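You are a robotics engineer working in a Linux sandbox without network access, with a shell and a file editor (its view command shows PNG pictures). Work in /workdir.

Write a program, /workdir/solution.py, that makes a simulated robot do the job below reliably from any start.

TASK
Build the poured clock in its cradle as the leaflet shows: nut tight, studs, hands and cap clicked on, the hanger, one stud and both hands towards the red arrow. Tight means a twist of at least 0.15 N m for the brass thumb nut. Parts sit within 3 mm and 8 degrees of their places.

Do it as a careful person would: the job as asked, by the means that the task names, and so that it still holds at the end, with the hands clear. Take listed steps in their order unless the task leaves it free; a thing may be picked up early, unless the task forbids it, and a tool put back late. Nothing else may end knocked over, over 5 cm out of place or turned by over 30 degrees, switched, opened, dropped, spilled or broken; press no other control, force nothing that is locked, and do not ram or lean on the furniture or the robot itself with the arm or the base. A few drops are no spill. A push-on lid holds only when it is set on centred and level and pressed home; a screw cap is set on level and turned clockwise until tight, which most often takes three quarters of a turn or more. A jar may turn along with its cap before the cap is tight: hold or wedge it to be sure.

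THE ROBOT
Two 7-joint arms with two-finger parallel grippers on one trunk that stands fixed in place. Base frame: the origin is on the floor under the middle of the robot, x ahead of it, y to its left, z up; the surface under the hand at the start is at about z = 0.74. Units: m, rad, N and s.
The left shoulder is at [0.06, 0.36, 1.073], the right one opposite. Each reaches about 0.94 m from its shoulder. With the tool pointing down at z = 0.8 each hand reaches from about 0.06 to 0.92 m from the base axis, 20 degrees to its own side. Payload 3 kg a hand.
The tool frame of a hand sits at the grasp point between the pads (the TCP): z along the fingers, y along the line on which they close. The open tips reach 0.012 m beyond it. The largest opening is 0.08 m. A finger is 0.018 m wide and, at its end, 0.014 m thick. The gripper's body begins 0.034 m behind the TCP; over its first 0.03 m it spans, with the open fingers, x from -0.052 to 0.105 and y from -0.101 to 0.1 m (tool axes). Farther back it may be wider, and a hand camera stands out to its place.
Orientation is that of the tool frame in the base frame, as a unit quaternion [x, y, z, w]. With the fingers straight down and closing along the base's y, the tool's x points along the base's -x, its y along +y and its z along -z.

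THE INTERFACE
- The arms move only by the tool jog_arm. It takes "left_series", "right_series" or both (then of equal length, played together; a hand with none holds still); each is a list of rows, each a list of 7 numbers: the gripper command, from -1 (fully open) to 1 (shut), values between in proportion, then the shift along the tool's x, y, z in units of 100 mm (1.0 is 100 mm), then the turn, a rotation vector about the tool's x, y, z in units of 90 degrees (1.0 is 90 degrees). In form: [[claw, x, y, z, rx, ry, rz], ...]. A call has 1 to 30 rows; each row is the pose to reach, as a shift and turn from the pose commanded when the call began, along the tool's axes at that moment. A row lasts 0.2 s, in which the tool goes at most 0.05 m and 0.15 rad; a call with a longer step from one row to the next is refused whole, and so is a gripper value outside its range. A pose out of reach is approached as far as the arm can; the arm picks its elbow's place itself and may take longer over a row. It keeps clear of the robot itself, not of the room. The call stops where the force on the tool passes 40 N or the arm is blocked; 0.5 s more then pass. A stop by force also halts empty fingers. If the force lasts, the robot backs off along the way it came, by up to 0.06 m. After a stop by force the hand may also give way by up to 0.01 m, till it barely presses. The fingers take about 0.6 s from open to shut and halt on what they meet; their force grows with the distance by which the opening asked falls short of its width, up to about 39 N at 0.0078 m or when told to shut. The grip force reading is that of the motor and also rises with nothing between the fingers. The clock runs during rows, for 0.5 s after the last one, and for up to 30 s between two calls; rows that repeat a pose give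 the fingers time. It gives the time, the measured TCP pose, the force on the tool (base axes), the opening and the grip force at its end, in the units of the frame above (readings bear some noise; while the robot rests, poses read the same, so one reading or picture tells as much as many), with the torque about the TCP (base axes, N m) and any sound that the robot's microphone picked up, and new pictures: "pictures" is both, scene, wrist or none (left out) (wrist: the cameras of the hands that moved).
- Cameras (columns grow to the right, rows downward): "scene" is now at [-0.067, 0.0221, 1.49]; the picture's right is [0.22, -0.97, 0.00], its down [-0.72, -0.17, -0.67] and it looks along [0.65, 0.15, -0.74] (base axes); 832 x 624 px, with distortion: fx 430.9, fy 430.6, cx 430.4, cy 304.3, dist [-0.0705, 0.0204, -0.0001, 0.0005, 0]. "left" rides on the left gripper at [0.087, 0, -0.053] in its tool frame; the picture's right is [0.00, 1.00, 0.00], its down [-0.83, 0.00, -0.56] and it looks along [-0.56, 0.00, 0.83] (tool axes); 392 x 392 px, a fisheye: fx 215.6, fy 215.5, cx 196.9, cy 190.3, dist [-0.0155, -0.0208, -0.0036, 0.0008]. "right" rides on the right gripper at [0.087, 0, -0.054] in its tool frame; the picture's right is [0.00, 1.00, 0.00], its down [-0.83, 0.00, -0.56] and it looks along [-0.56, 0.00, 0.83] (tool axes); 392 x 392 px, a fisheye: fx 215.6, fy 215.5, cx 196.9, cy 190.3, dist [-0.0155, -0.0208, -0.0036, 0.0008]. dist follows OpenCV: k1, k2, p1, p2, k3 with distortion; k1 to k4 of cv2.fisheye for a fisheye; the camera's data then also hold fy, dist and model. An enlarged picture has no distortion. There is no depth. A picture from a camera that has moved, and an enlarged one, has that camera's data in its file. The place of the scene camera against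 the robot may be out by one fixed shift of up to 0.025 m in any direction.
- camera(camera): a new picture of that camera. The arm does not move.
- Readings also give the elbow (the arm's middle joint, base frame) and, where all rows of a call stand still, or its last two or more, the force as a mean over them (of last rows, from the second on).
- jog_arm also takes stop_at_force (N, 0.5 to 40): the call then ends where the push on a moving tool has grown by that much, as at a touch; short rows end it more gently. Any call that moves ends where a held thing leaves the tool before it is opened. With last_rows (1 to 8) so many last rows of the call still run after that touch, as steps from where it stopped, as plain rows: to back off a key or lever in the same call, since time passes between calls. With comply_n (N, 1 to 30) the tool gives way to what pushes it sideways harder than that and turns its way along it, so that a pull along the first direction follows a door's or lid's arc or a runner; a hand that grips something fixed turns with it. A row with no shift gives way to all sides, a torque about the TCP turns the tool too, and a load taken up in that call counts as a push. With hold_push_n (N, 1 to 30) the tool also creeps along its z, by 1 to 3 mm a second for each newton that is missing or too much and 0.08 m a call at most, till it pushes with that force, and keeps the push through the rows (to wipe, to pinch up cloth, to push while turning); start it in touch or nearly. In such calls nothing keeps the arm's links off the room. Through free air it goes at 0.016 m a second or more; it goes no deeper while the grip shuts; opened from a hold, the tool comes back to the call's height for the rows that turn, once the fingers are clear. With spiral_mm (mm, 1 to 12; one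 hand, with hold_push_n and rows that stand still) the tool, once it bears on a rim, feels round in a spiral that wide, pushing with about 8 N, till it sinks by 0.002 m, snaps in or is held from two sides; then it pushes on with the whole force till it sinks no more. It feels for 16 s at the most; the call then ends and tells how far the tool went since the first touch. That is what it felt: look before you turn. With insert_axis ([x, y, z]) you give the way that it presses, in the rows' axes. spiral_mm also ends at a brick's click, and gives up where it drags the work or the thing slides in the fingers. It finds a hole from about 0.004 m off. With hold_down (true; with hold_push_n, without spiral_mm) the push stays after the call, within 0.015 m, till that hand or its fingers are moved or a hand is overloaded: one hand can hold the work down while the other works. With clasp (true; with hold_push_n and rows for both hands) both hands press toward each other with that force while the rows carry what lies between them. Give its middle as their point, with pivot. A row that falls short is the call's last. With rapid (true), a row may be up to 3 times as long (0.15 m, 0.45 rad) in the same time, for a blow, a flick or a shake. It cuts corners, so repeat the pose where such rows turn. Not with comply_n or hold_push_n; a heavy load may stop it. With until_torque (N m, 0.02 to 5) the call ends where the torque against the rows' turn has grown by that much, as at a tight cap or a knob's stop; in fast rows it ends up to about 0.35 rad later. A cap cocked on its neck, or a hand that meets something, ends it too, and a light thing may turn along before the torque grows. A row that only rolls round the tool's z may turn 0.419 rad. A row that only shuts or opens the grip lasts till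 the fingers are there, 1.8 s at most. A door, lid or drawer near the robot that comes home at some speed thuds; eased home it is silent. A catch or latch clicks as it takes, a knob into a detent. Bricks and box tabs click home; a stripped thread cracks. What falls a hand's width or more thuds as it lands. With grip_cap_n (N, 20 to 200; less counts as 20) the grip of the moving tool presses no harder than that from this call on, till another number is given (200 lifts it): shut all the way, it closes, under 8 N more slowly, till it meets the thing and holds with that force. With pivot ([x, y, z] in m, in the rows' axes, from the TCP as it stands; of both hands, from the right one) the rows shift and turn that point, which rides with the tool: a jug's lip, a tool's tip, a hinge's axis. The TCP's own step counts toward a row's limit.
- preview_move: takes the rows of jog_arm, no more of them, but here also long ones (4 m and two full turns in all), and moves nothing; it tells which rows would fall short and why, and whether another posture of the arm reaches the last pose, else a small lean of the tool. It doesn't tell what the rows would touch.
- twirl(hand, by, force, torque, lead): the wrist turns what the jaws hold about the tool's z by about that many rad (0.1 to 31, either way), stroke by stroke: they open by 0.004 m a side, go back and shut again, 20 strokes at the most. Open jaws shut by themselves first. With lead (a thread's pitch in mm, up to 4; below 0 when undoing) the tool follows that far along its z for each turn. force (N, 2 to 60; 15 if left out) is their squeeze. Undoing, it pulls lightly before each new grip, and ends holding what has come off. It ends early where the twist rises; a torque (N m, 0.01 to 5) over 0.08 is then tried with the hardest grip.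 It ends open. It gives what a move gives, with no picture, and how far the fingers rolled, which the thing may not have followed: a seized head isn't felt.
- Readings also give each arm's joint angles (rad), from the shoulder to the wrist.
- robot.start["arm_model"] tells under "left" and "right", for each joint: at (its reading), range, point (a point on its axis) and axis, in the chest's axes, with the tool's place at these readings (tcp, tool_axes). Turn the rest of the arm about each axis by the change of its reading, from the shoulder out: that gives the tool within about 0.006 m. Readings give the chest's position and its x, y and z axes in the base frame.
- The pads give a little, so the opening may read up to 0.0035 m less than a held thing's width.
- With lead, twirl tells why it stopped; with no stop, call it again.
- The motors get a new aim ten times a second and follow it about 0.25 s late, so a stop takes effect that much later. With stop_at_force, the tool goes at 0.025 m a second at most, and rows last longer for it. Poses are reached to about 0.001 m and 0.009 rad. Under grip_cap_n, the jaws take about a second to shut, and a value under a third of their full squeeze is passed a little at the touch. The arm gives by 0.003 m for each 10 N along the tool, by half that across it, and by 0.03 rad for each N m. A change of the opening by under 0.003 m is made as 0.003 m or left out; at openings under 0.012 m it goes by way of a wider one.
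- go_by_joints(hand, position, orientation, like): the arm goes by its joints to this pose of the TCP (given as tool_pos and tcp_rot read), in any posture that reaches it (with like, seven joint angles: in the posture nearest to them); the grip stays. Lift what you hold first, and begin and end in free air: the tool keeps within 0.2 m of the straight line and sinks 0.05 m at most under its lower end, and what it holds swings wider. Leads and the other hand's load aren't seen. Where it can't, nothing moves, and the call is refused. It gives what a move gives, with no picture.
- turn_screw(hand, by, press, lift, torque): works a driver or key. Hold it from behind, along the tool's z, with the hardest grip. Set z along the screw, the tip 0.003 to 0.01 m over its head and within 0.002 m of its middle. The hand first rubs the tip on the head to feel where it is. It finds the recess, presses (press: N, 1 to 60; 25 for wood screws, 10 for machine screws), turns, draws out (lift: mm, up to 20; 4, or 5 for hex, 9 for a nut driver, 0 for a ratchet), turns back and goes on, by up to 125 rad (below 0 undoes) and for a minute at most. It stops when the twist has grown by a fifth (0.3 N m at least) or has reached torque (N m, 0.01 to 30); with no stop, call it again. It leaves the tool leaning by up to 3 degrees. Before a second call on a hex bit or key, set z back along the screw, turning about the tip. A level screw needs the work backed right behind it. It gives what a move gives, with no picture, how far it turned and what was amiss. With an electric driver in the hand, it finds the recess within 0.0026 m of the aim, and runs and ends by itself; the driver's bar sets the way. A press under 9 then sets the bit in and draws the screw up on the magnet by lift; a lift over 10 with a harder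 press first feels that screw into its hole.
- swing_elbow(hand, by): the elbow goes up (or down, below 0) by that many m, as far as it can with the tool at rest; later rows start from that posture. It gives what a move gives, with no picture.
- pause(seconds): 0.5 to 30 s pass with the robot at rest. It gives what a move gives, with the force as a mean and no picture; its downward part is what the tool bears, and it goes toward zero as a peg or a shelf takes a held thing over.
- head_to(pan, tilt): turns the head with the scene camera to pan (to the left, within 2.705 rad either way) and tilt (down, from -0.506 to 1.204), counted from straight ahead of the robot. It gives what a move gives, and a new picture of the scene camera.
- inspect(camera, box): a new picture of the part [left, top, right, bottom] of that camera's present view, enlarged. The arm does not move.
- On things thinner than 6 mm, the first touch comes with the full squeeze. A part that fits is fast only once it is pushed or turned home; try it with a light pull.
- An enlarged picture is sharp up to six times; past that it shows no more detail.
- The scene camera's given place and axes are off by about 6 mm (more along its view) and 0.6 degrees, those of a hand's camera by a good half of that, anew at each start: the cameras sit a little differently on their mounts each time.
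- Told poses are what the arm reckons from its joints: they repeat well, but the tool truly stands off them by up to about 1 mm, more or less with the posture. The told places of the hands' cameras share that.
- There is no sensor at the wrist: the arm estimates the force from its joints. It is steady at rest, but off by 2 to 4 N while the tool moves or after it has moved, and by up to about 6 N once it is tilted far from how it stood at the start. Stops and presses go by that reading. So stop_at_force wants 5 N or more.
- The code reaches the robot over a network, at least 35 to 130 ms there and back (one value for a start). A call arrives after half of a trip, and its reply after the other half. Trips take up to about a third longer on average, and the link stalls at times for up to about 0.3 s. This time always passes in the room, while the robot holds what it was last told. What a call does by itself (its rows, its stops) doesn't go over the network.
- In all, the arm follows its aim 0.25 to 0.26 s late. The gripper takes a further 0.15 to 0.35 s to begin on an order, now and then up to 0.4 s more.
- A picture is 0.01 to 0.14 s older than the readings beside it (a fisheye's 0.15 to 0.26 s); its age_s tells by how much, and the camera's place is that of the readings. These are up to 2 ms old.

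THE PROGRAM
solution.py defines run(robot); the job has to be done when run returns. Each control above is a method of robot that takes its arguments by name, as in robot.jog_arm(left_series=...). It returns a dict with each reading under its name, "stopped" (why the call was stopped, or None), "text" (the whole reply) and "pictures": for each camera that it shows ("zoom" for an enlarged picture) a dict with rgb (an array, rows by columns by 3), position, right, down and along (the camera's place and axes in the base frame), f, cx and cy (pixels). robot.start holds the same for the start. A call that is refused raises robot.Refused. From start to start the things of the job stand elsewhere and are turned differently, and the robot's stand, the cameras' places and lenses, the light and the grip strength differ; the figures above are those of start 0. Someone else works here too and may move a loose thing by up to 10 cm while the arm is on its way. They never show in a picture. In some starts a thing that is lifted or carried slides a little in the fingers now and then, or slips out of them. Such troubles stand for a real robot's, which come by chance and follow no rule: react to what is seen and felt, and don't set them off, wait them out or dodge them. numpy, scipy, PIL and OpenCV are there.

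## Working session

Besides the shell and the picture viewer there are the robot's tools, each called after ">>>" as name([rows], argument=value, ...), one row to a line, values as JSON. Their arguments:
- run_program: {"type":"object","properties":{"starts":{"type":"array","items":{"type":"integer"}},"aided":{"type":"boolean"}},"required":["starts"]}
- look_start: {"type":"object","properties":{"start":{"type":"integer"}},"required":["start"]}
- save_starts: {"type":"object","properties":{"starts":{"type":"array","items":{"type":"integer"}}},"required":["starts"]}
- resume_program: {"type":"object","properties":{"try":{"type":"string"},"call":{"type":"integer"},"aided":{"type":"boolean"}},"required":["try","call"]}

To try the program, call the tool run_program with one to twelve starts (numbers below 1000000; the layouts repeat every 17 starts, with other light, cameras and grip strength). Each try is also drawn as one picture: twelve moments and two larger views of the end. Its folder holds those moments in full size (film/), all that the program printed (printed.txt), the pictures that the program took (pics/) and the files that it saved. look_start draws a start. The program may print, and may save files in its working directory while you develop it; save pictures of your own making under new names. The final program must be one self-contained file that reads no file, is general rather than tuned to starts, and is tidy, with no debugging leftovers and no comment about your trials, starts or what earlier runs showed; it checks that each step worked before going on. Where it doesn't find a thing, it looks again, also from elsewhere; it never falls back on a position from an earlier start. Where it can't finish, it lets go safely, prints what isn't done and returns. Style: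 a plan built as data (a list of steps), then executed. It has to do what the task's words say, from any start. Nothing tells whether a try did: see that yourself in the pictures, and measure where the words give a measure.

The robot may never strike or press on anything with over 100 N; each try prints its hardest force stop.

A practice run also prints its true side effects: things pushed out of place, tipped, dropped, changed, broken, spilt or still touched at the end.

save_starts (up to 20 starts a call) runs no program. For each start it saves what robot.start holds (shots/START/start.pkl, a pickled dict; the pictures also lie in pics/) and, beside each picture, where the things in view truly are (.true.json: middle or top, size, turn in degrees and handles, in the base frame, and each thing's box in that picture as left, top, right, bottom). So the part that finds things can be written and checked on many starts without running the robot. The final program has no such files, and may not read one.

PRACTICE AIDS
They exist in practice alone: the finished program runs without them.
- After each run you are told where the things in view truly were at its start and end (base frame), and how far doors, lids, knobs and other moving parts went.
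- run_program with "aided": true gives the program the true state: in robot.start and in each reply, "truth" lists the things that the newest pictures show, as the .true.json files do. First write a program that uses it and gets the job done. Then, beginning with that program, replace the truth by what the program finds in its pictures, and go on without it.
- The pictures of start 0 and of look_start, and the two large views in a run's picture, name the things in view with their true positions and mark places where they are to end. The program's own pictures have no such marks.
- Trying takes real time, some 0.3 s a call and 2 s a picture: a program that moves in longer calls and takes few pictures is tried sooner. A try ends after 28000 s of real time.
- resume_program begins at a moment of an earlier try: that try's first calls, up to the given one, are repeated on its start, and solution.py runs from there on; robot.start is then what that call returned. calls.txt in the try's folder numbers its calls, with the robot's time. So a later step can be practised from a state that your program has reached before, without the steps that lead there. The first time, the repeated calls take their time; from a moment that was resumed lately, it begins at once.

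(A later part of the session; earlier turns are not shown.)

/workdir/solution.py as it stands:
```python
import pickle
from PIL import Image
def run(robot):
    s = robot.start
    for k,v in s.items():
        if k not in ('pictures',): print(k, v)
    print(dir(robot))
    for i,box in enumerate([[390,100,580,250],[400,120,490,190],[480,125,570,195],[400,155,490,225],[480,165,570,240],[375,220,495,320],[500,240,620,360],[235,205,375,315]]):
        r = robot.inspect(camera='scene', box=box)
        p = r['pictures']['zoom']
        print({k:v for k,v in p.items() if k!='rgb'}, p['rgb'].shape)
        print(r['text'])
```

View /tmp/m0.png

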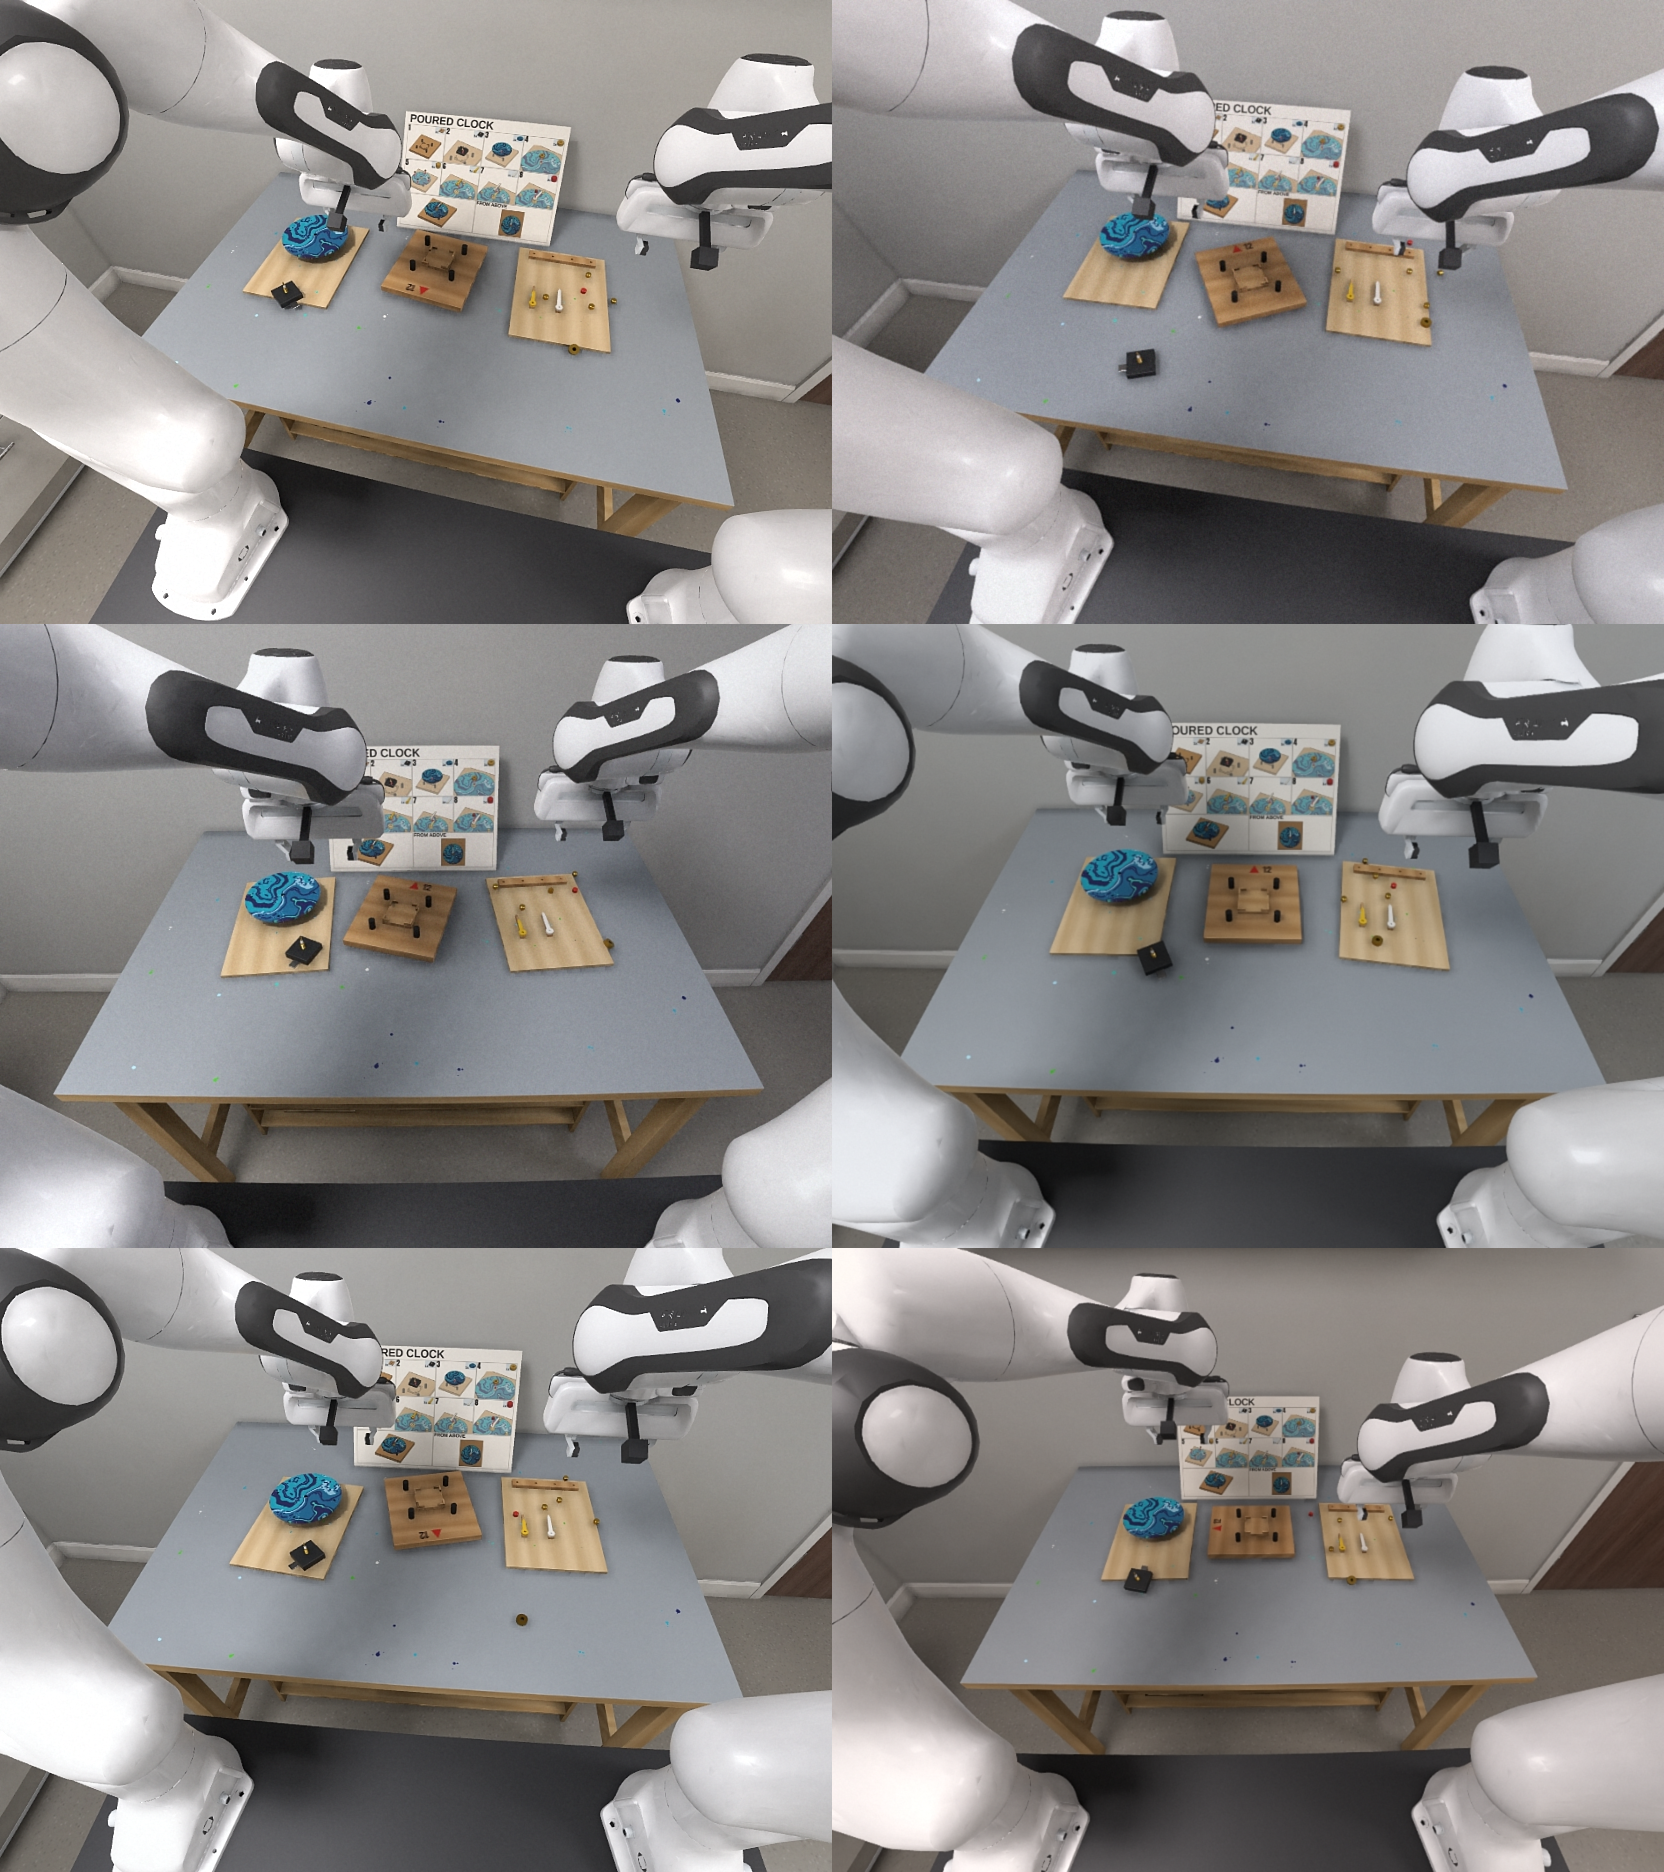

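View /tmp/m1.png

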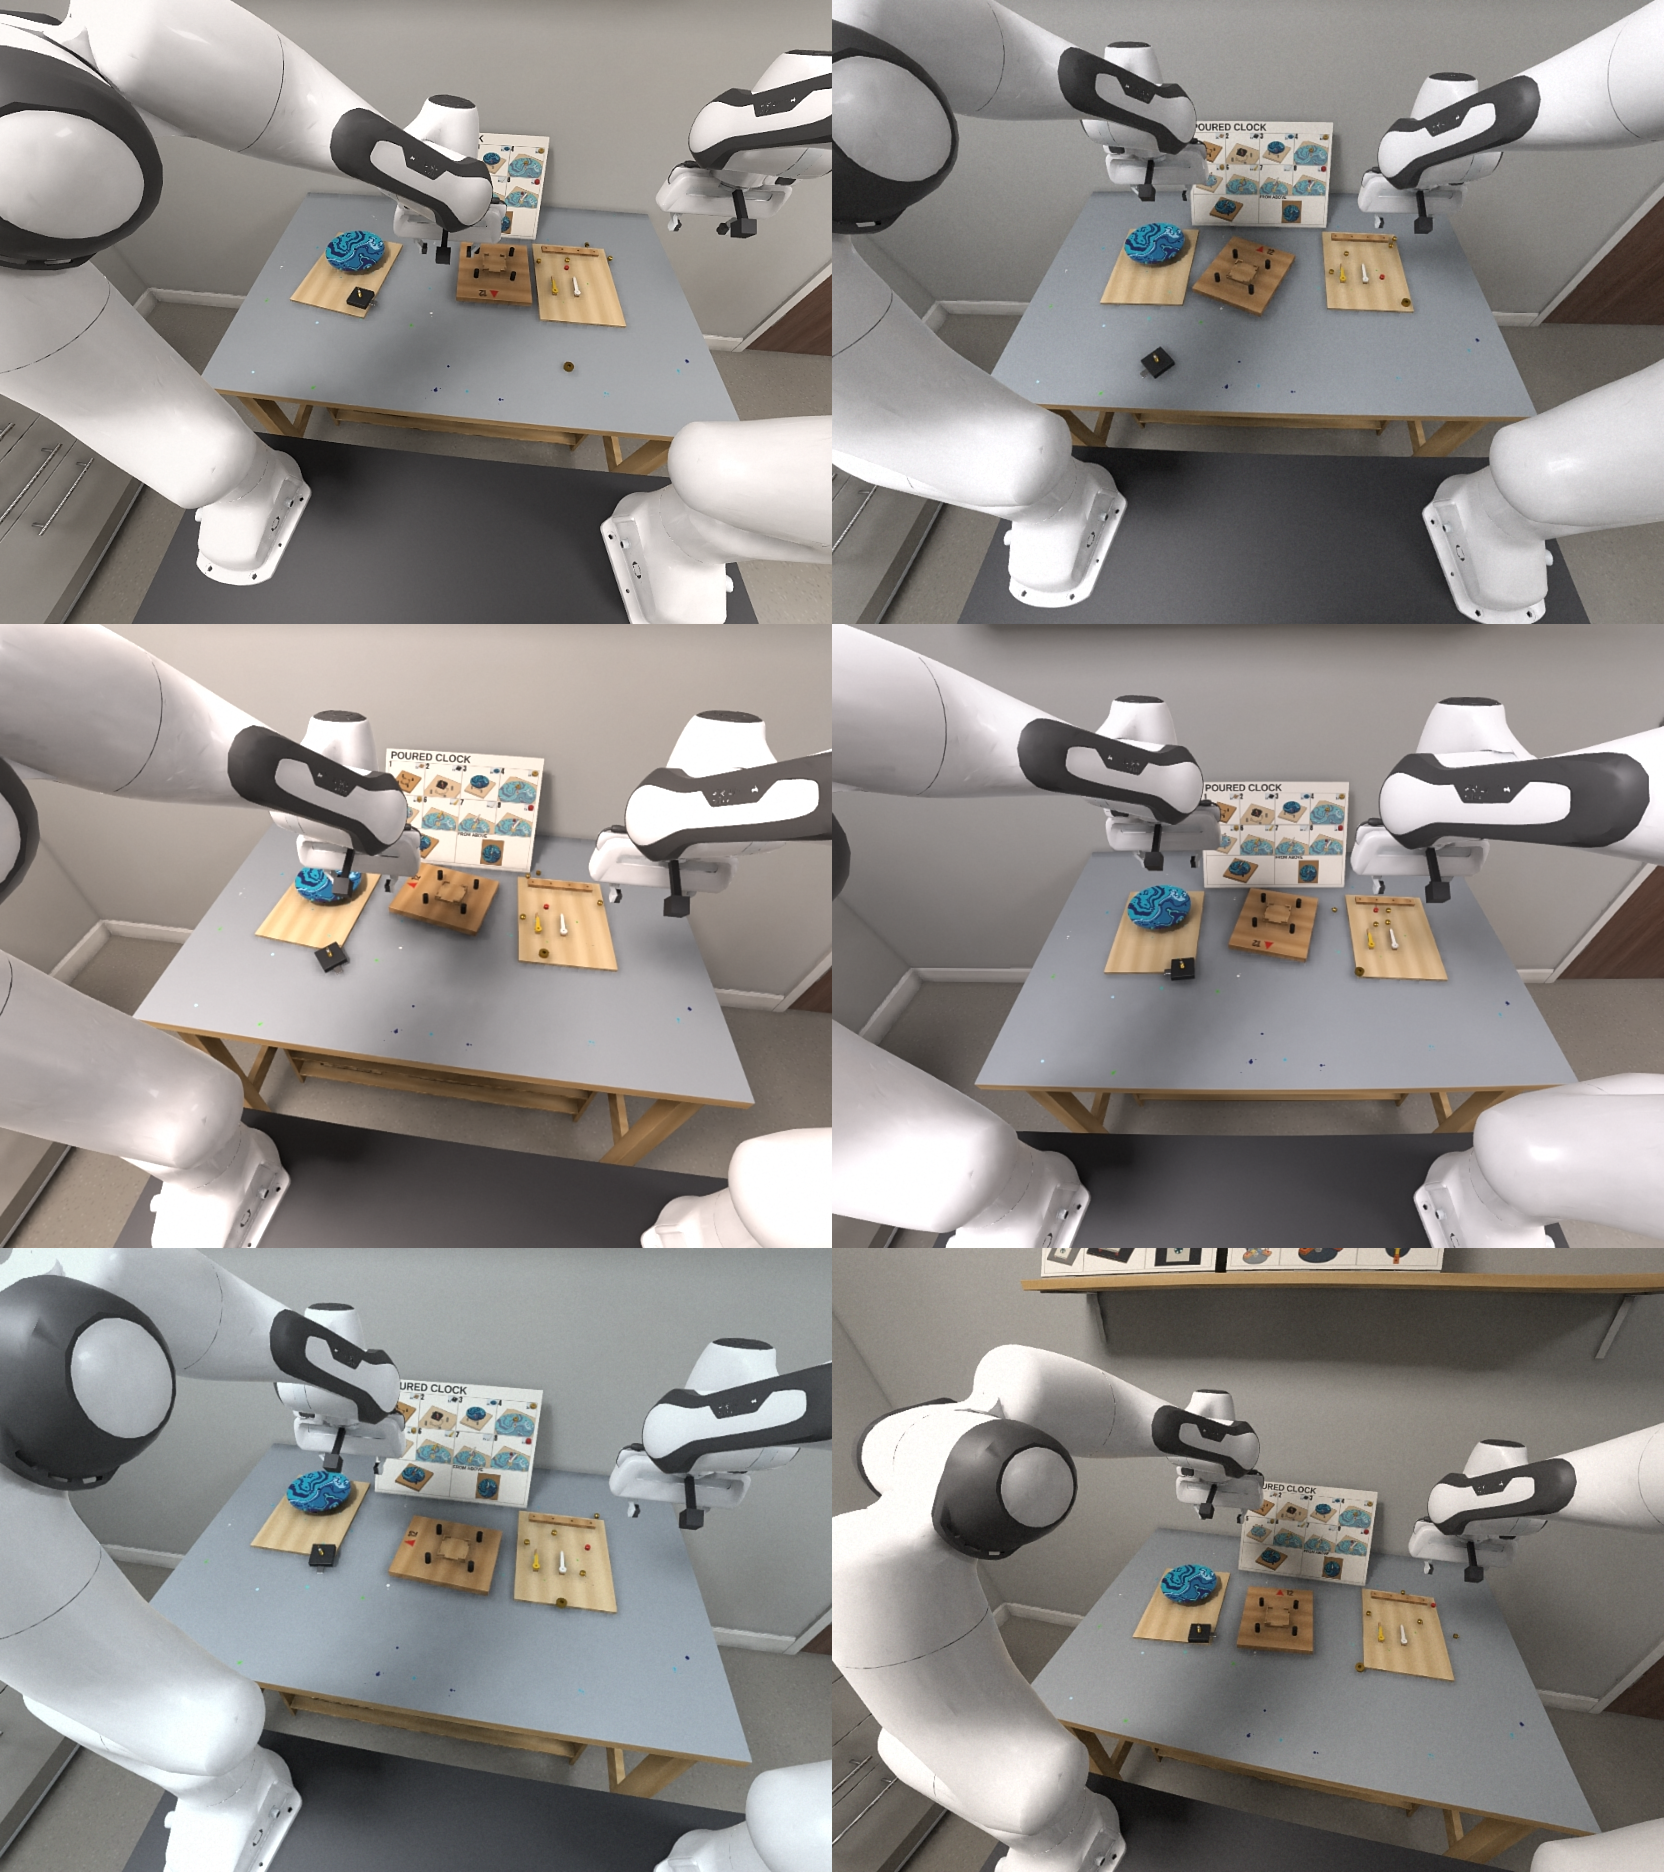

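```bash
mkdir -p /workdir/dev && cd /workdir/dev
cat > lib0.py <<'EOF'
import numpy as np, pickle
from scipy.spatial.transform import Rotation as Rot
np.set_printoptions(precision=4, suppress=True, linewidth=200)
def down(yaw, tilt=0.0):
    return Rot.from_euler('z', yaw).as_matrix() @ np.diag([-1.,1,-1]) @ Rot.from_euler('y', tilt).as_matrix()
class B:
    def __init__(s, robot):
        s.r=robot; s.last=robot.start; s.g={h:1-2*min(s.last[h+'_grip_width'],0.08)/0.08 for h in ('left','right')}
        s.pics=[]
    def pose(s,h):
        return np.array(s.last[h+'_tool_pos']), Rot.from_quat(s.last[h+'_tcp_rot']).as_matrix()
    def call(s,name,**k):
        r=getattr(s.r,name)(**k)
        if 'left_tool_pos' in r: s.last=r
        return r
    def rows(s,h,p,R,n=None,step=0.045,astep=0.14):
        p0,R0=s.pose(h); d=R0.T@(np.array(p)-p0); w=Rot.from_matrix(R0.T@R).as_rotvec()
        if n is None: n=max(1,int(np.ceil(max(np.linalg.norm(d)/step,np.linalg.norm(w)/astep))))
        return [[s.g[h],*(d*10*(i+1)/n),*(w/(np.pi/2)*(i+1)/n)] for i in range(n)]
    def go(s,h,p,R=None,width=None,step=0.045,hold=1,quiet=False,**k):
        if R is None: R=s.pose(h)[1]
        if width is not None: s.g[h]=1-2*width/0.08
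        rows=s.rows(h,p,R,step=step)
        rows+= [rows[-1]]*hold
        r=s.call('jog_arm',**{h+'_series':rows[:30]},**k)
        p1,R1=s.pose(h)
        if not quiet: print('go',h,np.array(p),'err mm',(p1-p)*1000,'rot',np.degrees(Rot.from_matrix(R1@R.T).as_rotvec()).round(2),'F',r[h+'_ft_force'],'w',r[h+'_grip_width'],r[h+'_grip_force'],r['stopped'],r.get('sound'))
        return r
    def zoom(s,cam,box,tag=''):
        r=s.r.inspect(camera=cam,box=[int(round(v)) for v in box]); p=r['pictures']['zoom']
        p['tag']=tag; p['cam']=cam
        if cam!='scene': p['tool']=s.pose(cam)
        s.pics.append(p); return p
    def fish(s,h,P):
        p,R=s.pose(h); q=R.T@(np.array(P)-p)-np.array([0.087,0,-0.053])
        c=np.array([q[1],q@[-0.8262,0,-0.5633],q@[-0.5633,0,0.8262]])
        r=np.hypot(c[0],c[1]); t=np.arctan2(r,c[2]); k=s.r.start['pictures'][h] if False else None
        return np.array([196+215.6*t*(1-0.0155*t*t-0.0208*t**4)*c[0]/max(r,1e-9),192+215.6*t*(1-0.0155*t*t-0.0208*t**4)*c[1]/max(r,1e-9)]), np.linalg.norm(c)
    def look(s,h,P,rad,tag=''):
        uv,d=s.fish(h,P); w=215.6*rad/d
        return s.zoom(h,[max(0,uv[0]-w),max(0,uv[1]-w),min(392,uv[0]+w),min(392,uv[1]+w)],tag)
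    def save(s):
        pickle.dump(s.pics,open('pics.pkl','wb'))
def truth(r,name): return [t for t in r['truth'] if name in t['name']]
EOF
cat > e1.py <<'EOF'
def run(robot):
    b=B(robot); s=robot.start
    print({k:(v if k!='rgb' else v.shape) for k,v in s['pictures']['left'].items()})
    mv=np.array(truth(s,'movement')[0]['centre']); cr=np.array(truth(s,'cradle')[0]['centre']); fc=np.array(truth(s,'poured')[0]['centre'])
    r=b.go('left',mv+[0,0,0.06],down(0),pictures='wrist'); print(r['text']); print(r.keys())
    b.look('left',mv,0.05,'mv1')
    b.go('left',mv+[0.06,0,0.08],down(0)); b.look('left',mv,0.05,'mv2')
    b.go('left',mv+[0.0,0,0.06],down(1.0)); b.look('left',mv,0.05,'mv3')
    b.go('left',mv+[0.0,0,0.03],down(1.0)); b.look('left',mv+[0,0,0.01],0.02,'mv4')
    b.go('left',mv+[0.0,0,0.12],down(0))
    b.go('left',fc+[0.0,0,0.12],down(0)); b.look('left',fc,0.1,'fc1')
    b.go('left',fc+[0.0,0,0.04],down(0)); b.look('left',fc,0.02,'fc2')
    b.go('left',fc+[0.0,0,0.12],down(0))
    b.go('left',cr+[0.0,0,0.13],down(0)); b.look('left',cr,0.12,'cr1')
    b.go('left',cr+[0.0,0,0.06],down(0)); b.look('left',cr,0.06,'cr2')
    b.go('left',cr+[0.07,0,0.08],down(0)); b.look('left',cr,0.06,'cr3')
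    b.go('left',cr+[0.0,0,0.08],down(-1.2)); b.look('left',cr,0.06,'cr4')
    b.go('left',[0.5,0.35,1.0],down(0))
    for nm,i,rad in (('nut',0,0.02),('stud',1,0.015),('yellow',0,0.04),('white',0,0.045),('cap',0,0.015)):
        c=np.array(truth(s,nm)[i]['centre'])
        b.go('right',c+[0,0,0.1],down(0))
        b.go('right',c+[0,0,0.03],down(0),pictures='wrist' if nm=='stud' else 'none'); b.look('right',c,rad,nm+'1')
        b.go('right',c+[0.06,0,0.06],down(0)); b.look('right',c,rad,nm+'2')
        b.go('right',c+[0,0,0.03],down(1.2)); b.look('right',c,rad,nm+'3')
    b.save()
EOF
cat lib0.py e1.py > ../solution.py
```

```text
(no output)
```

>>> run_program(starts=[0], aided=true)

```text
start 0: the program ran to its end; ended at 64 s after 58 calls; force stops 0; side effects: none; picture: runs/003_start0/film.png
truly, at the start (base frame, m): clock cradle middle [0.697, 0.156, 0.763], turned 82.0 degrees; black clock movement middle [0.519, 0.473, 0.773], turned 141.0 degrees; poured clock face middle [0.715, 0.483, 0.782], turned -91.0 degrees; brass thumb nut middle [0.518, -0.181, 0.749], turned -162.0 degrees; brass hour stud middle [0.682, -0.274, 0.747], turned 53.0 degrees; brass hour stud middle [0.643, -0.219, 0.756], turned 173.0 degrees; brass hour stud middle [0.749, -0.214, 0.756], turned 124.0 degrees; brass hour stud middle [0.65, -0.114, 0.756], turned -118.0 degrees; short yellow hand middle [0.64, -0.085, 0.759], turned -90.0 degrees; long white hand middle [0.649, -0.145, 0.759], turned -90.0 degrees; red centre cap middle [0.696, -0.203, 0.753], turned -131.0 degrees; clock face board middle [0.665, 0.485, 0.759], turned -91.0 degrees; clock hand board middle [0.678, -0.15, 0.749], turned -90.0 degrees
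truly, at the end (base frame, m): clock cradle middle [0.697, 0.156, 0.763], turned 82.0 degrees; black clock movement middle [0.519, 0.473, 0.773], turned 141.0 degrees; poured clock face middle [0.715, 0.483, 0.782], turned -91.0 degrees; brass thumb nut middle [0.518, -0.181, 0.749], turned -162.0 degrees; brass hour stud middle [0.682, -0.274, 0.747], turned 53.0 degrees; brass hour stud middle [0.643, -0.219, 0.756], turned 173.0 degrees; brass hour stud middle [0.749, -0.214, 0.756], turned 124.0 degrees; brass hour stud middle [0.65, -0.114, 0.756], turned -118.0 degrees; short yellow hand middle [0.64, -0.085, 0.759], turned -90.0 degrees; long white hand middle [0.649, -0.145, 0.759], turned -90.0 degrees; red centre cap middle [0.696, -0.203, 0.753], turned -131.0 degrees; clock hand board middle [0.678, -0.15, 0.749], turned -90.0 degrees; clock face board middle [0.665, 0.485, 0.759], turned -91.0 degrees; clock leaflet middle [0.946, 0.095, 0.873], turned -89.0 degrees
 [1.4 0.7 1. ] rot [ 0.    0.23 -0.23] F [0.5, -1.3, 0.5] w 0.0801 0.1 None None
go right [ 0.518 -0.181  0.849] err mm [ 0.5 -0.1  0.4] rot [0. 0. 0.] F [-0.9, 0.1, 0.4] w 0.0801 0.1 None None
go right [ 0.518 -0.181  0.779] err mm [-0.3 -0.4 -0.4] rot [0. 0. 0.] F [-0.3, -1.1, -1.1] w 0.0801 0.0 None None
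go right [ 0.578 -0.181  0.809] err mm [-0.  -0.3 -0.4] rot [0. 0. 0.] F [-0.2, 0.2, -1.8] w 0.0801 0.0 None None
go right [ 0.518 -0.181  0.779] err mm [-0.5  0.4  0.3] rot [ 0.09  0.06 -0.1 ] F [-1.4, 0.5, -1.0] w 0.0801 0.0 None None
go right [ 0.643 -0.219  0.856] err mm [0.6 0.1 0.4] rot [-0.11  0.11  0.23] F [-1.7, -1.5, -1.7] w 0.0801 0.0 None None
go right [ 0.643 -0.219  0.786] err mm [ 0.2 -0.2 -0.2] rot [ 0.   -0.23 -0.23] F [-1.1, -0.4, -0.6] w 0.0801 0.1 None None
go right [ 0.703 -0.219  0.816] err mm [-0.2  0.4  0.7] rot [ 0.   -0.11 -0.23] F [-0.6, -0.7, -0.7] w 0.0801 0.0 None None
go right [ 0.643 -0.219  0.786] err mm [ 0.3 -0.2 -0.6] rot [-0.09 -0.06 -0.1 ] F [-0.1, 0.2, -0.3] w 0.0801 0.0 None None
go right [ 0.64  -0.085  0.859] err mm [-0.5 -0.6  0.8] rot [0.23 0.23 0.11] F [-1.3, 0.6, -1.9] w 0.0801 0.1 None None
go right [ 0.64  -0.085  0.789] err mm [-0.1 -0.4 -0.4] rot [-0.23 -0.23  0.23] F [-0.2, 0.2, -1.6] w 0.0801 0.0 None None
go right [ 0.7   -0.085  0.819] err mm [ 0.2 -0.1 -0.1] rot [ 0.11  0.46 -0.23] F [-1.2, -1.0, -0.9] w 0.0801 0.1 None None
go right [ 0.64  -0.085  0.789] err mm [ 0.1  0.2 -0.2] rot [ 0.   -0.41  0.15] F [-0.8, 0.5, -1.9] w 0.0801 0.0 None None
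go right [ 0.649 -0.145  0.859] err mm [0.2 0.1 0.1] rot [ 0.11  0.34 -0.11] F [-1.2, -0.3, -1.4] w 0.0801 0.0 None None
go right [ 0.649 -0.145  0.789] err mm [-0.5 -0.1 -0.7] rot [-0.46 -0.11  0.  ] F [-0.7, 0.2, 0.1] w 0.0801 0.0 None None
go right [ 0.709 -0.145  0.819] err mm [0.1 0.1 0.9] rot [0.11 0.   0.  ] F [-1.8, -0.4, -1.2] w 0.0801 0.1 None None
go right [ 0.649 -0.145  0.789] err mm [0.6 0.2 0. ] rot [ 0.06 -0.09  0.31] F [0.0, -1.1, -0.2] w 0.0801 0.1 None None
go right [ 0.696 -0.203  0.853] err mm [ 0.  -1.  -0.1] rot [0.46 0.11 0.  ] F [-0.6, -0.7, -0.9] w 0.0801 0.1 None None
go right [ 0.696 -0.203  0.783] err mm [-0.8 -0.6 -0.6] rot [-0.11  0.    0.11] F [-1.7, 0.2, 0.0] w 0.0801 0.1 None None
go right [ 0.756 -0.203  0.813] err mm [ 0.6 -0.2  0.2] rot [-0.11  0.    0.11] F [-1.4, -0.2, -0.1] w 0.0801 0.1 None None
go right [ 0.696 -0.203  0.783] err mm [ 0.3  1.1 -0.5] rot [-0.19 -0.13 -0.52] F [-0.4, -0.3, -1.2] w 0.0801 0.1 None None
```

```bash
cd /workdir; d=$(ls -d runs/* | tail -1); echo $d; ls $d $d/pics | tr '\n' ' '; cat $d/printed.txt | cut -c1-400
```

```text
runs/003_start0
runs/003_start0: calls.txt film film.png pics pics.pkl printed.txt solution.py  runs/003_start0/pics: 000_left.json 000_left.png 000_right.json 000_right.png 000_scene.json 000_scene.png 001_left.json 001_left.png 002_zoom.json 002_zoom.png 004_zoom.json 004_zoom.png 007_zoom.json 007_zoom.png 009_zoom.json 009_zoom.png 013_zoom.json 013_zoom.png 015_zoom.json 015_zoom.png 019_zoom.json 019_zoom.png 021_zoom.json 021_zoom.png 023_zoom.json 023_zoom.png 026_zoom.json 026_zoom.png 031_zoom.json 031_zoom.png 033_zoom.json 033_zoom.png 035_zoom.json 035_zoom.png 038_right.json 038_right.png 039_zoom.json 039_zoom.png 041_zoom.json 041_zoom.png 044_zoom.json 044_zoom.png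 047_zoom.json 047_zoom.png 050_zoom.json 050_zoom.png 052_zoom.json 052_zoom.png 056_zoom.json 056_zoom.png 058_zoom.json 058_zoom.png 061_zoom.json 061_zoom.png 064_zoom.json 064_zoom.png 067_zoom.json 067_zoom.png 069_zoom.json 069_zoom.png {'position': array([0.4553, 0.2743, 1.0423]), 'right': array([-0.0023,  1.    , -0.0008]), 'down': array([0.8262, 0.0024, 0.5633]), 'along': array([ 0.5633,  0.0006, -0.8262]), 'f': 215.6, 'cx': 196.9, 'cy': 190.3, 'fy': 215.5, 'dist': array([-0.0155, -0.0208, -0.0036,  0.0008]), 'model': 'fisheye', 'age_s': 0.233, 'rgb': (392, 392, 3)}
go left [0.519 0.473 0.833] err mm [ 0.5  0.4 -0.3] rot [ 0.   -0.11  0.23] F [0.6, 2.0, 1.2] w 0.0801 0.1 None None
time: 2.0
left_tool_pos: [0.5195, 0.4734, 0.8327]
left_tcp_rot: [-0.002, 1.0, 0.0, 0.001]
left_ft_force: [0.6, 2.0, 1.2]
left_moment: [-0.2, -0.19, -0.11]
left_grip_width: 0.0801
left_grip_force: 0.1
left_joint angles: [-0.145, 0.246, -0.089, 2.489, 0.058, 0.405, -0.279]
left_elbow: [0.2141, 0.39, 1.3591]
right_tool_pos: [0.502, -0.2613, 1.0545]
right_tcp_rot: [0.0, 1.0, 0.0, 0.0]
right_ft_force: [-1.1, -0.6, -1.8]
right_moment: [-0.1, -0.3, -0.08]
right_grip_width: 0.0801
right_grip_force: 0.1
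right_joint angles: [0.122, -0.265, 0.094, 2.407, 0.03, 1.0, 0.197]
right_elbow: [0.0549, -0.3529, 1.399]
left joints allow a turn about the tool's z of: [4.189, -2.967]
chest position: [0.0002, 0.0001, 1.073]
chest axes: [[1.0, 0.0001, 0.0], [-0.0001, 1.0, 0.0], [0.0, 0.0, 1.0]]
head pan, tilt: [0.223, 0.836]
dict_keys(['stopped', 'text', 'time', 'left_tool_pos', 'left_tcp_rot', 'left_ft_force', 'left_moment', 'left_grip_width', 'left_grip_force', 'left_joint angles', 'left_elbow', 'right_tool_pos', 'right_tcp_rot', 'right_ft_force', 'right_moment', 'right_grip_width', 'right_grip_force', 'right_joint angles', 'right_elbow', "left joints allow a turn about the tool's z of", 'chest position', 'chest axe
go left [0.579 0.473 0.853] err mm [ 0.  -0.7 -0.4] rot [ 0.    0.11 -0.34] F [1.0, -0.1, 2.1] w 0.0801 0.0 None None
go left [0.519 0.473 0.833] err mm [ 0.2 -0.1  0.5] rot [-0.09 -0.31  0.09] F [1.1, -0.6, 0.7] w 0.0801 0.1 None None
go left [0.519 0.473 0.803] err mm [-0.9 -0.1 -0.2] rot [-0.16  0.3  -0.07] F [0.6, -0.1, -0.1] w 0.0801 0.0 None None
go left [0.519 0.473 0.893] err mm [-0.2 -0.2  0.6] rot [0.34 0.   0.  ] F [1.0, 0.9, 1.0] w 0.0801 0.0 None None
go left [0.715 0.483 0.902] err mm [ 0.9 -0.2 -0.8] rot [-0.11 -0.23  0.  ] F [-1.4, -0.2, -0.6] w 0.0801 0.0 None None
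go left [0.715 0.483 0.822] err mm [-0.3  0.5  0.3] rot [-0.23  0.23  0.11] F [1.3, -0.3, 1.0] w 0.0801 0.0 None None
go left [0.715 0.483 0.902] err mm [-0.5 -0.6  0.2] rot [ 0.46 -0.11  0.11] F [0.5, -1.1, -0.6] w 0.0801 0.0 None None
go left [0.697 0.156 0.893] err mm [-1.6 -0.3  1.1] rot [ 0.   -0.11 -0.34] F [1.4, 0.5, 0.5] w 0.0801 0.1 None None
go left [0.697 0.156 0.823] err mm [ 0.1 -0.2 -0.2] rot [-0.23  0.23  0.23] F [0.1, 0.0, 1.7] w 0.0801 0.0 None None
go left [0.767 0.156 0.843] err mm [0.  1.  0.1] rot [-0.11 -0.11 -0.34] F [0.2, 0.6, 0.2] w 0.0801 0.1 None None
go left [0.697 0.156 0.843] err mm [-0.2 -1.2 -0.2] rot [ 0.09 -0.06  0.52] F [1.7, -1.4, -0.3] w 0.0801 0.1 None None
go left [0.5  0.35 1.  ] err mm [1.4 0.7 1. ] rot [ 0.    0.23 -0.23] F [0.5, -1.3, 0.5] w 0.0801 0.1 None None
go right [ 0.518 -0.181  0.849] err mm [ 0.5 -0.1  0.4] rot [0. 0. 0.] F [-0.9, 0.1, 0.4] w 0.0801 0.1 None None
go right [ 0.518 -0.181  0.779] err mm [-0.3 -0.4 -0.4] rot [0. 0. 0.] F [-0.3, -1.1, -1.1] w 0.0801 0.0 None None
go right [ 0.578 -0.181  0.809] err mm [-0.  -0.3 -0.4] rot [0. 0. 0.] F [-0.2, 0.2, -1.8] w 0.0801 0.0 None None
go right [ 0.518 -0.181  0.779] err mm [-0.5  0.4  0.3] rot [ 0.09  0.06 -0.1 ] F [-1.4, 0.5, -1.0] w 0.0801 0.0 None None
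go right [ 0.643 -0.219  0.856] err mm [0.6 0.1 0.4] rot [-0.11  0.11  0.23] F [-1.7, -1.5, -1.7] w 0.0801 0.0 None None
go right [ 0.643 -0.219  0.786] err mm [ 0.2 -0.2 -0.2] rot [ 0.   -0.23 -0.23] F [-1.1, -0.4, -0.6] w 0.0801 0.1 None None
go right [ 0.703 -0.219  0.816] err mm [-0.2  0.4  0.7] rot [ 0.   -0.11 -0.23] F [-0.6, -0.7, -0.7] w 0.0801 0.0 None None
go right [ 0.643 -0.219  0.786] err mm [ 0.3 -0.2 -0.6] rot [-0.09 -0.06 -0.1 ] F [-0.1, 0.2, -0.3] w 0.0801 0.0 None None
go right [ 0.64  -0.085  0.859] err mm [-0.5 -0.6  0.8] rot [0.23 0.23 0.11] F [-1.3, 0.6, -1.9] w 0.0801 0.1 None None
go right [ 0.64  -0.085  0.789] err mm [-0.1 -0.4 -0.4] rot [-0.23 -0.23  0.23] F [-0.2, 0.2, -1.6] w 0.0801 0.0 None None
go right [ 0.7   -0.085  0.819] err mm [ 0.2 -0.1 -0.1] rot [ 0.11  0.46 -0.23] F [-1.2, -1.0, -0.9] w 0.0801 0.1 None None
go right [ 0.64  -0.085  0.789] err mm [ 0.1  0.2 -0.2] rot [ 0.   -0.41  0.15] F [-0.8, 0.5, -1.9] w 0.0801 0.0 None None
go right [ 0.649 -0.145  0.859] err mm [0.2 0.1 0.1] rot [ 0.11  0.34 -0.11] F [-1.2, -0.3, -1.4] w 0.0801 0.0 None None
go right [ 0.649 -0.145  0.789] err mm [-0.5 -0.1 -0.7] rot [-0.46 -0.11  0.  ] F [-0.7, 0.2, 0.1] w 0.0801 0.0 None None
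go right [ 0.709 -0.145  0.819] err mm [0.1 0.1 0.9] rot [0.11 0.   0.  ] F [-1.8, -0.4, -1.2] w 0.0801 0.1 None None
go right [ 0.649 -0.145  0.789] err mm [0.6 0.2 0. ] rot [ 0.06 -0.09  0.31] F [0.0, -1.1, -0.2] w 0.0801 0.1 None None
go right [ 0.696 -0.203  0.853] err mm [ 0.  -1.  -0.1] rot [0.46 0.11 0.  ] F [-0.6, -0.7, -0.9] w 0.0801 0.1 None None
go right [ 0.696 -0.203  0.783] err mm [-0.8 -0.6 -0.6] rot [-0.11  0.    0.11] F [-1.7, 0.2, 0.0] w 0.0801 0.1 None None
go right [ 0.756 -0.203  0.813] err mm [ 0.6 -0.2  0.2] rot [-0.11  0.    0.11] F [-1.4, -0.2, -0.1] w 0.0801 0.1 None None
go right [ 0.696 -0.203  0.783] err mm [ 0.3  1.1 -0.5] rot [-0.19 -0.13 -0.52] F [-0.4, -0.3, -1.2] w 0.0801 0.1 None None
```

```bash
cd /workdir/dev; cat > mont.py <<'EOF'
import sys, pickle, numpy as np, cv2
def mont(ims, out, cols=3, size=500, tags=None):
    rows=(len(ims)+cols-1)//cols
    W=np.zeros((rows*size,cols*size,3),np.uint8)
    for i,im in enumerate(ims):
        k=size/max(im.shape[:2]); s=cv2.resize(im,None,fx=k,fy=k,interpolation=cv2.INTER_AREA if k<1 else cv2.INTER_CUBIC)[:size,:size]
        s=np.ascontiguousarray(s)
        if tags: cv2.putText(s,str(tags[i]),(3,14),0,0.5,(255,0,255),1)
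        W[i//cols*size:i//cols*size+s.shape[0],i%cols*size:i%cols*size+s.shape[1]]=s
    cv2.imwrite(out,W[...,::-1])
if __name__=='__main__':
    P=pickle.load(open(sys.argv[1],'rb')); idx=eval(sys.argv[2]); 
    mont([P[i]['rgb'] for i in idx],'/tmp/m.png',int(sys.argv[3]),int(sys.argv[4]),[f"{i} {P[i].get('tag')}" for i in idx])
EOF
python3 -c "
import pickle
P=pickle.load(open('../runs/003_start0/pics.pkl','rb'))
for p in P[:12]: print(p['tag'],p['rgb'].shape,p['f'],p['cx'],p['cy'],p['position'],p['along'],p['age_s'])
"
python3 mont.py ../runs/003_start0/pics.pkl "range(10)" 4 400
```

```text
mv1 (392, 392, 3) 495.5 201.2 157.3 [0.4327 0.4714 0.8858] [ 0.5636  0.0018 -0.8261] 0.218
mv2 (392, 392, 3) 379.2 196.9 399.4 [0.4924 0.4713 0.9059] [ 0.5608 -0.0033 -0.8279] 0.234
mv3 (392, 392, 3) 500.3 196.9 158.7 [0.4722 0.3986 0.8865] [ 0.3067  0.4715 -0.8268] 0.231
mv4 (392, 392, 3) 985.6 208.1 -109.0 [0.4717 0.3988 0.8563] [ 0.2999  0.4697 -0.8303] 0.222
fc1 (392, 392, 3) 272.8 196.7 254.4 [0.6291 0.4814 0.9542] [ 0.5637 -0.0018 -0.826 ] 0.221
fc2 (392, 392, 3) 1202.3 204.0 -10.0 [0.6281 0.4819 0.876 ] [ 0.5581 -0.0028 -0.8298] 0.214
cr1 (392, 392, 3) 213.9 196.8 258.0 [0.6089 0.155  0.9471] [ 0.5637 -0.0042 -0.826 ] 0.226
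cr2 (392, 392, 3) 394.5 196.8 159.8 [0.6106 0.1543 0.8764] [ 0.5591 -0.0024 -0.8291] 0.208
cr3 (392, 392, 3) 256.9 205.2 393.6 [0.6804 0.1562 0.8961] [ 0.5638 -0.0046 -0.826 ] 0.224
cr4 (392, 392, 3) 460.7 196.9 204.6 [0.6646 0.2339 0.8962] [ 0.2076 -0.5216 -0.8275] 0.222
nut1 (392, 392, 3) 1086.0 195.1 -59.1 [ 0.4318 -0.1814  0.8316] [ 5.616e-01 -4.000e-04 -8.274e-01] 0.178
nut2 (392, 392, 3) 961.5 197.9 569.2 [ 0.4925 -0.1812  0.8618] [ 5.611e-01 -8.000e-04 -8.278e-01] 0.17
```

View /tmp/m.png

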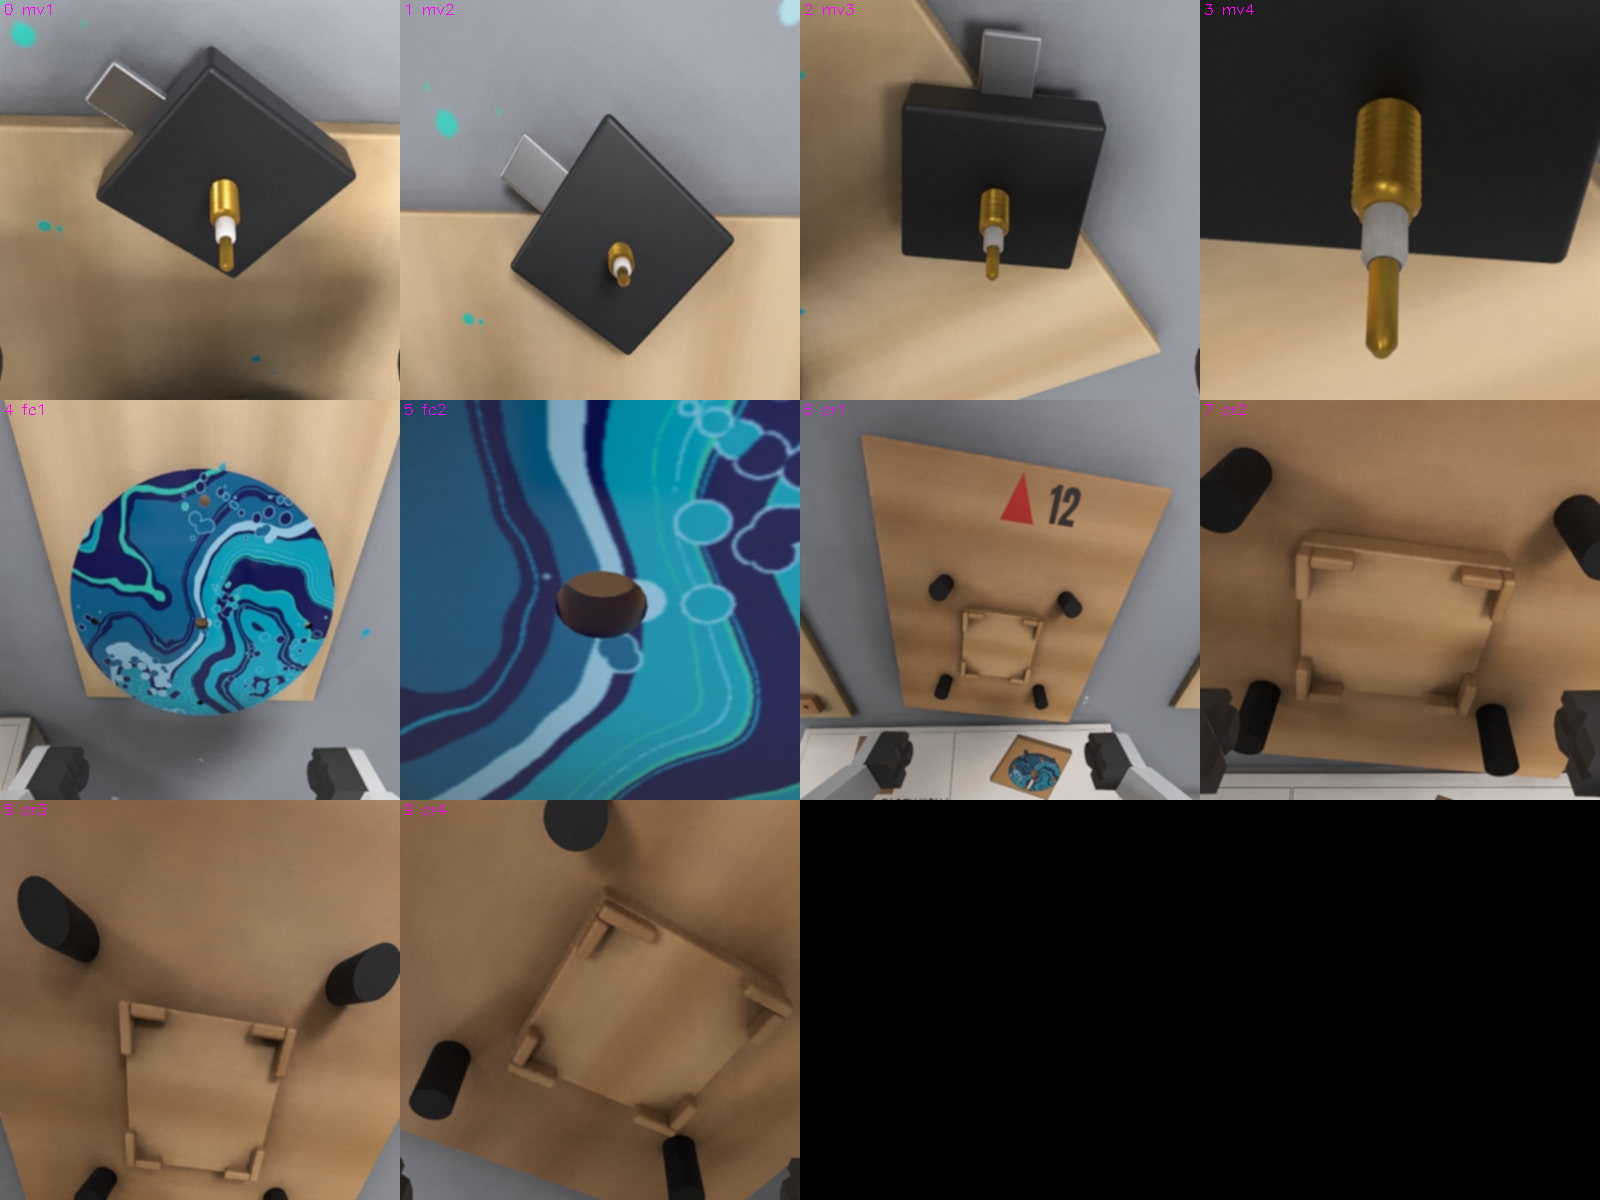

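```bash
cd /workdir/dev; python3 mont.py ../runs/003_start0/pics.pkl "range(10,25)" 5 320; python3 -c "
from mont import *
mont([cv2.imread('../runs/003_start0/pics/038_right.png')[...,::-1]],'/tmp/m2.png',1,700)"
```

```text
(no output)
```

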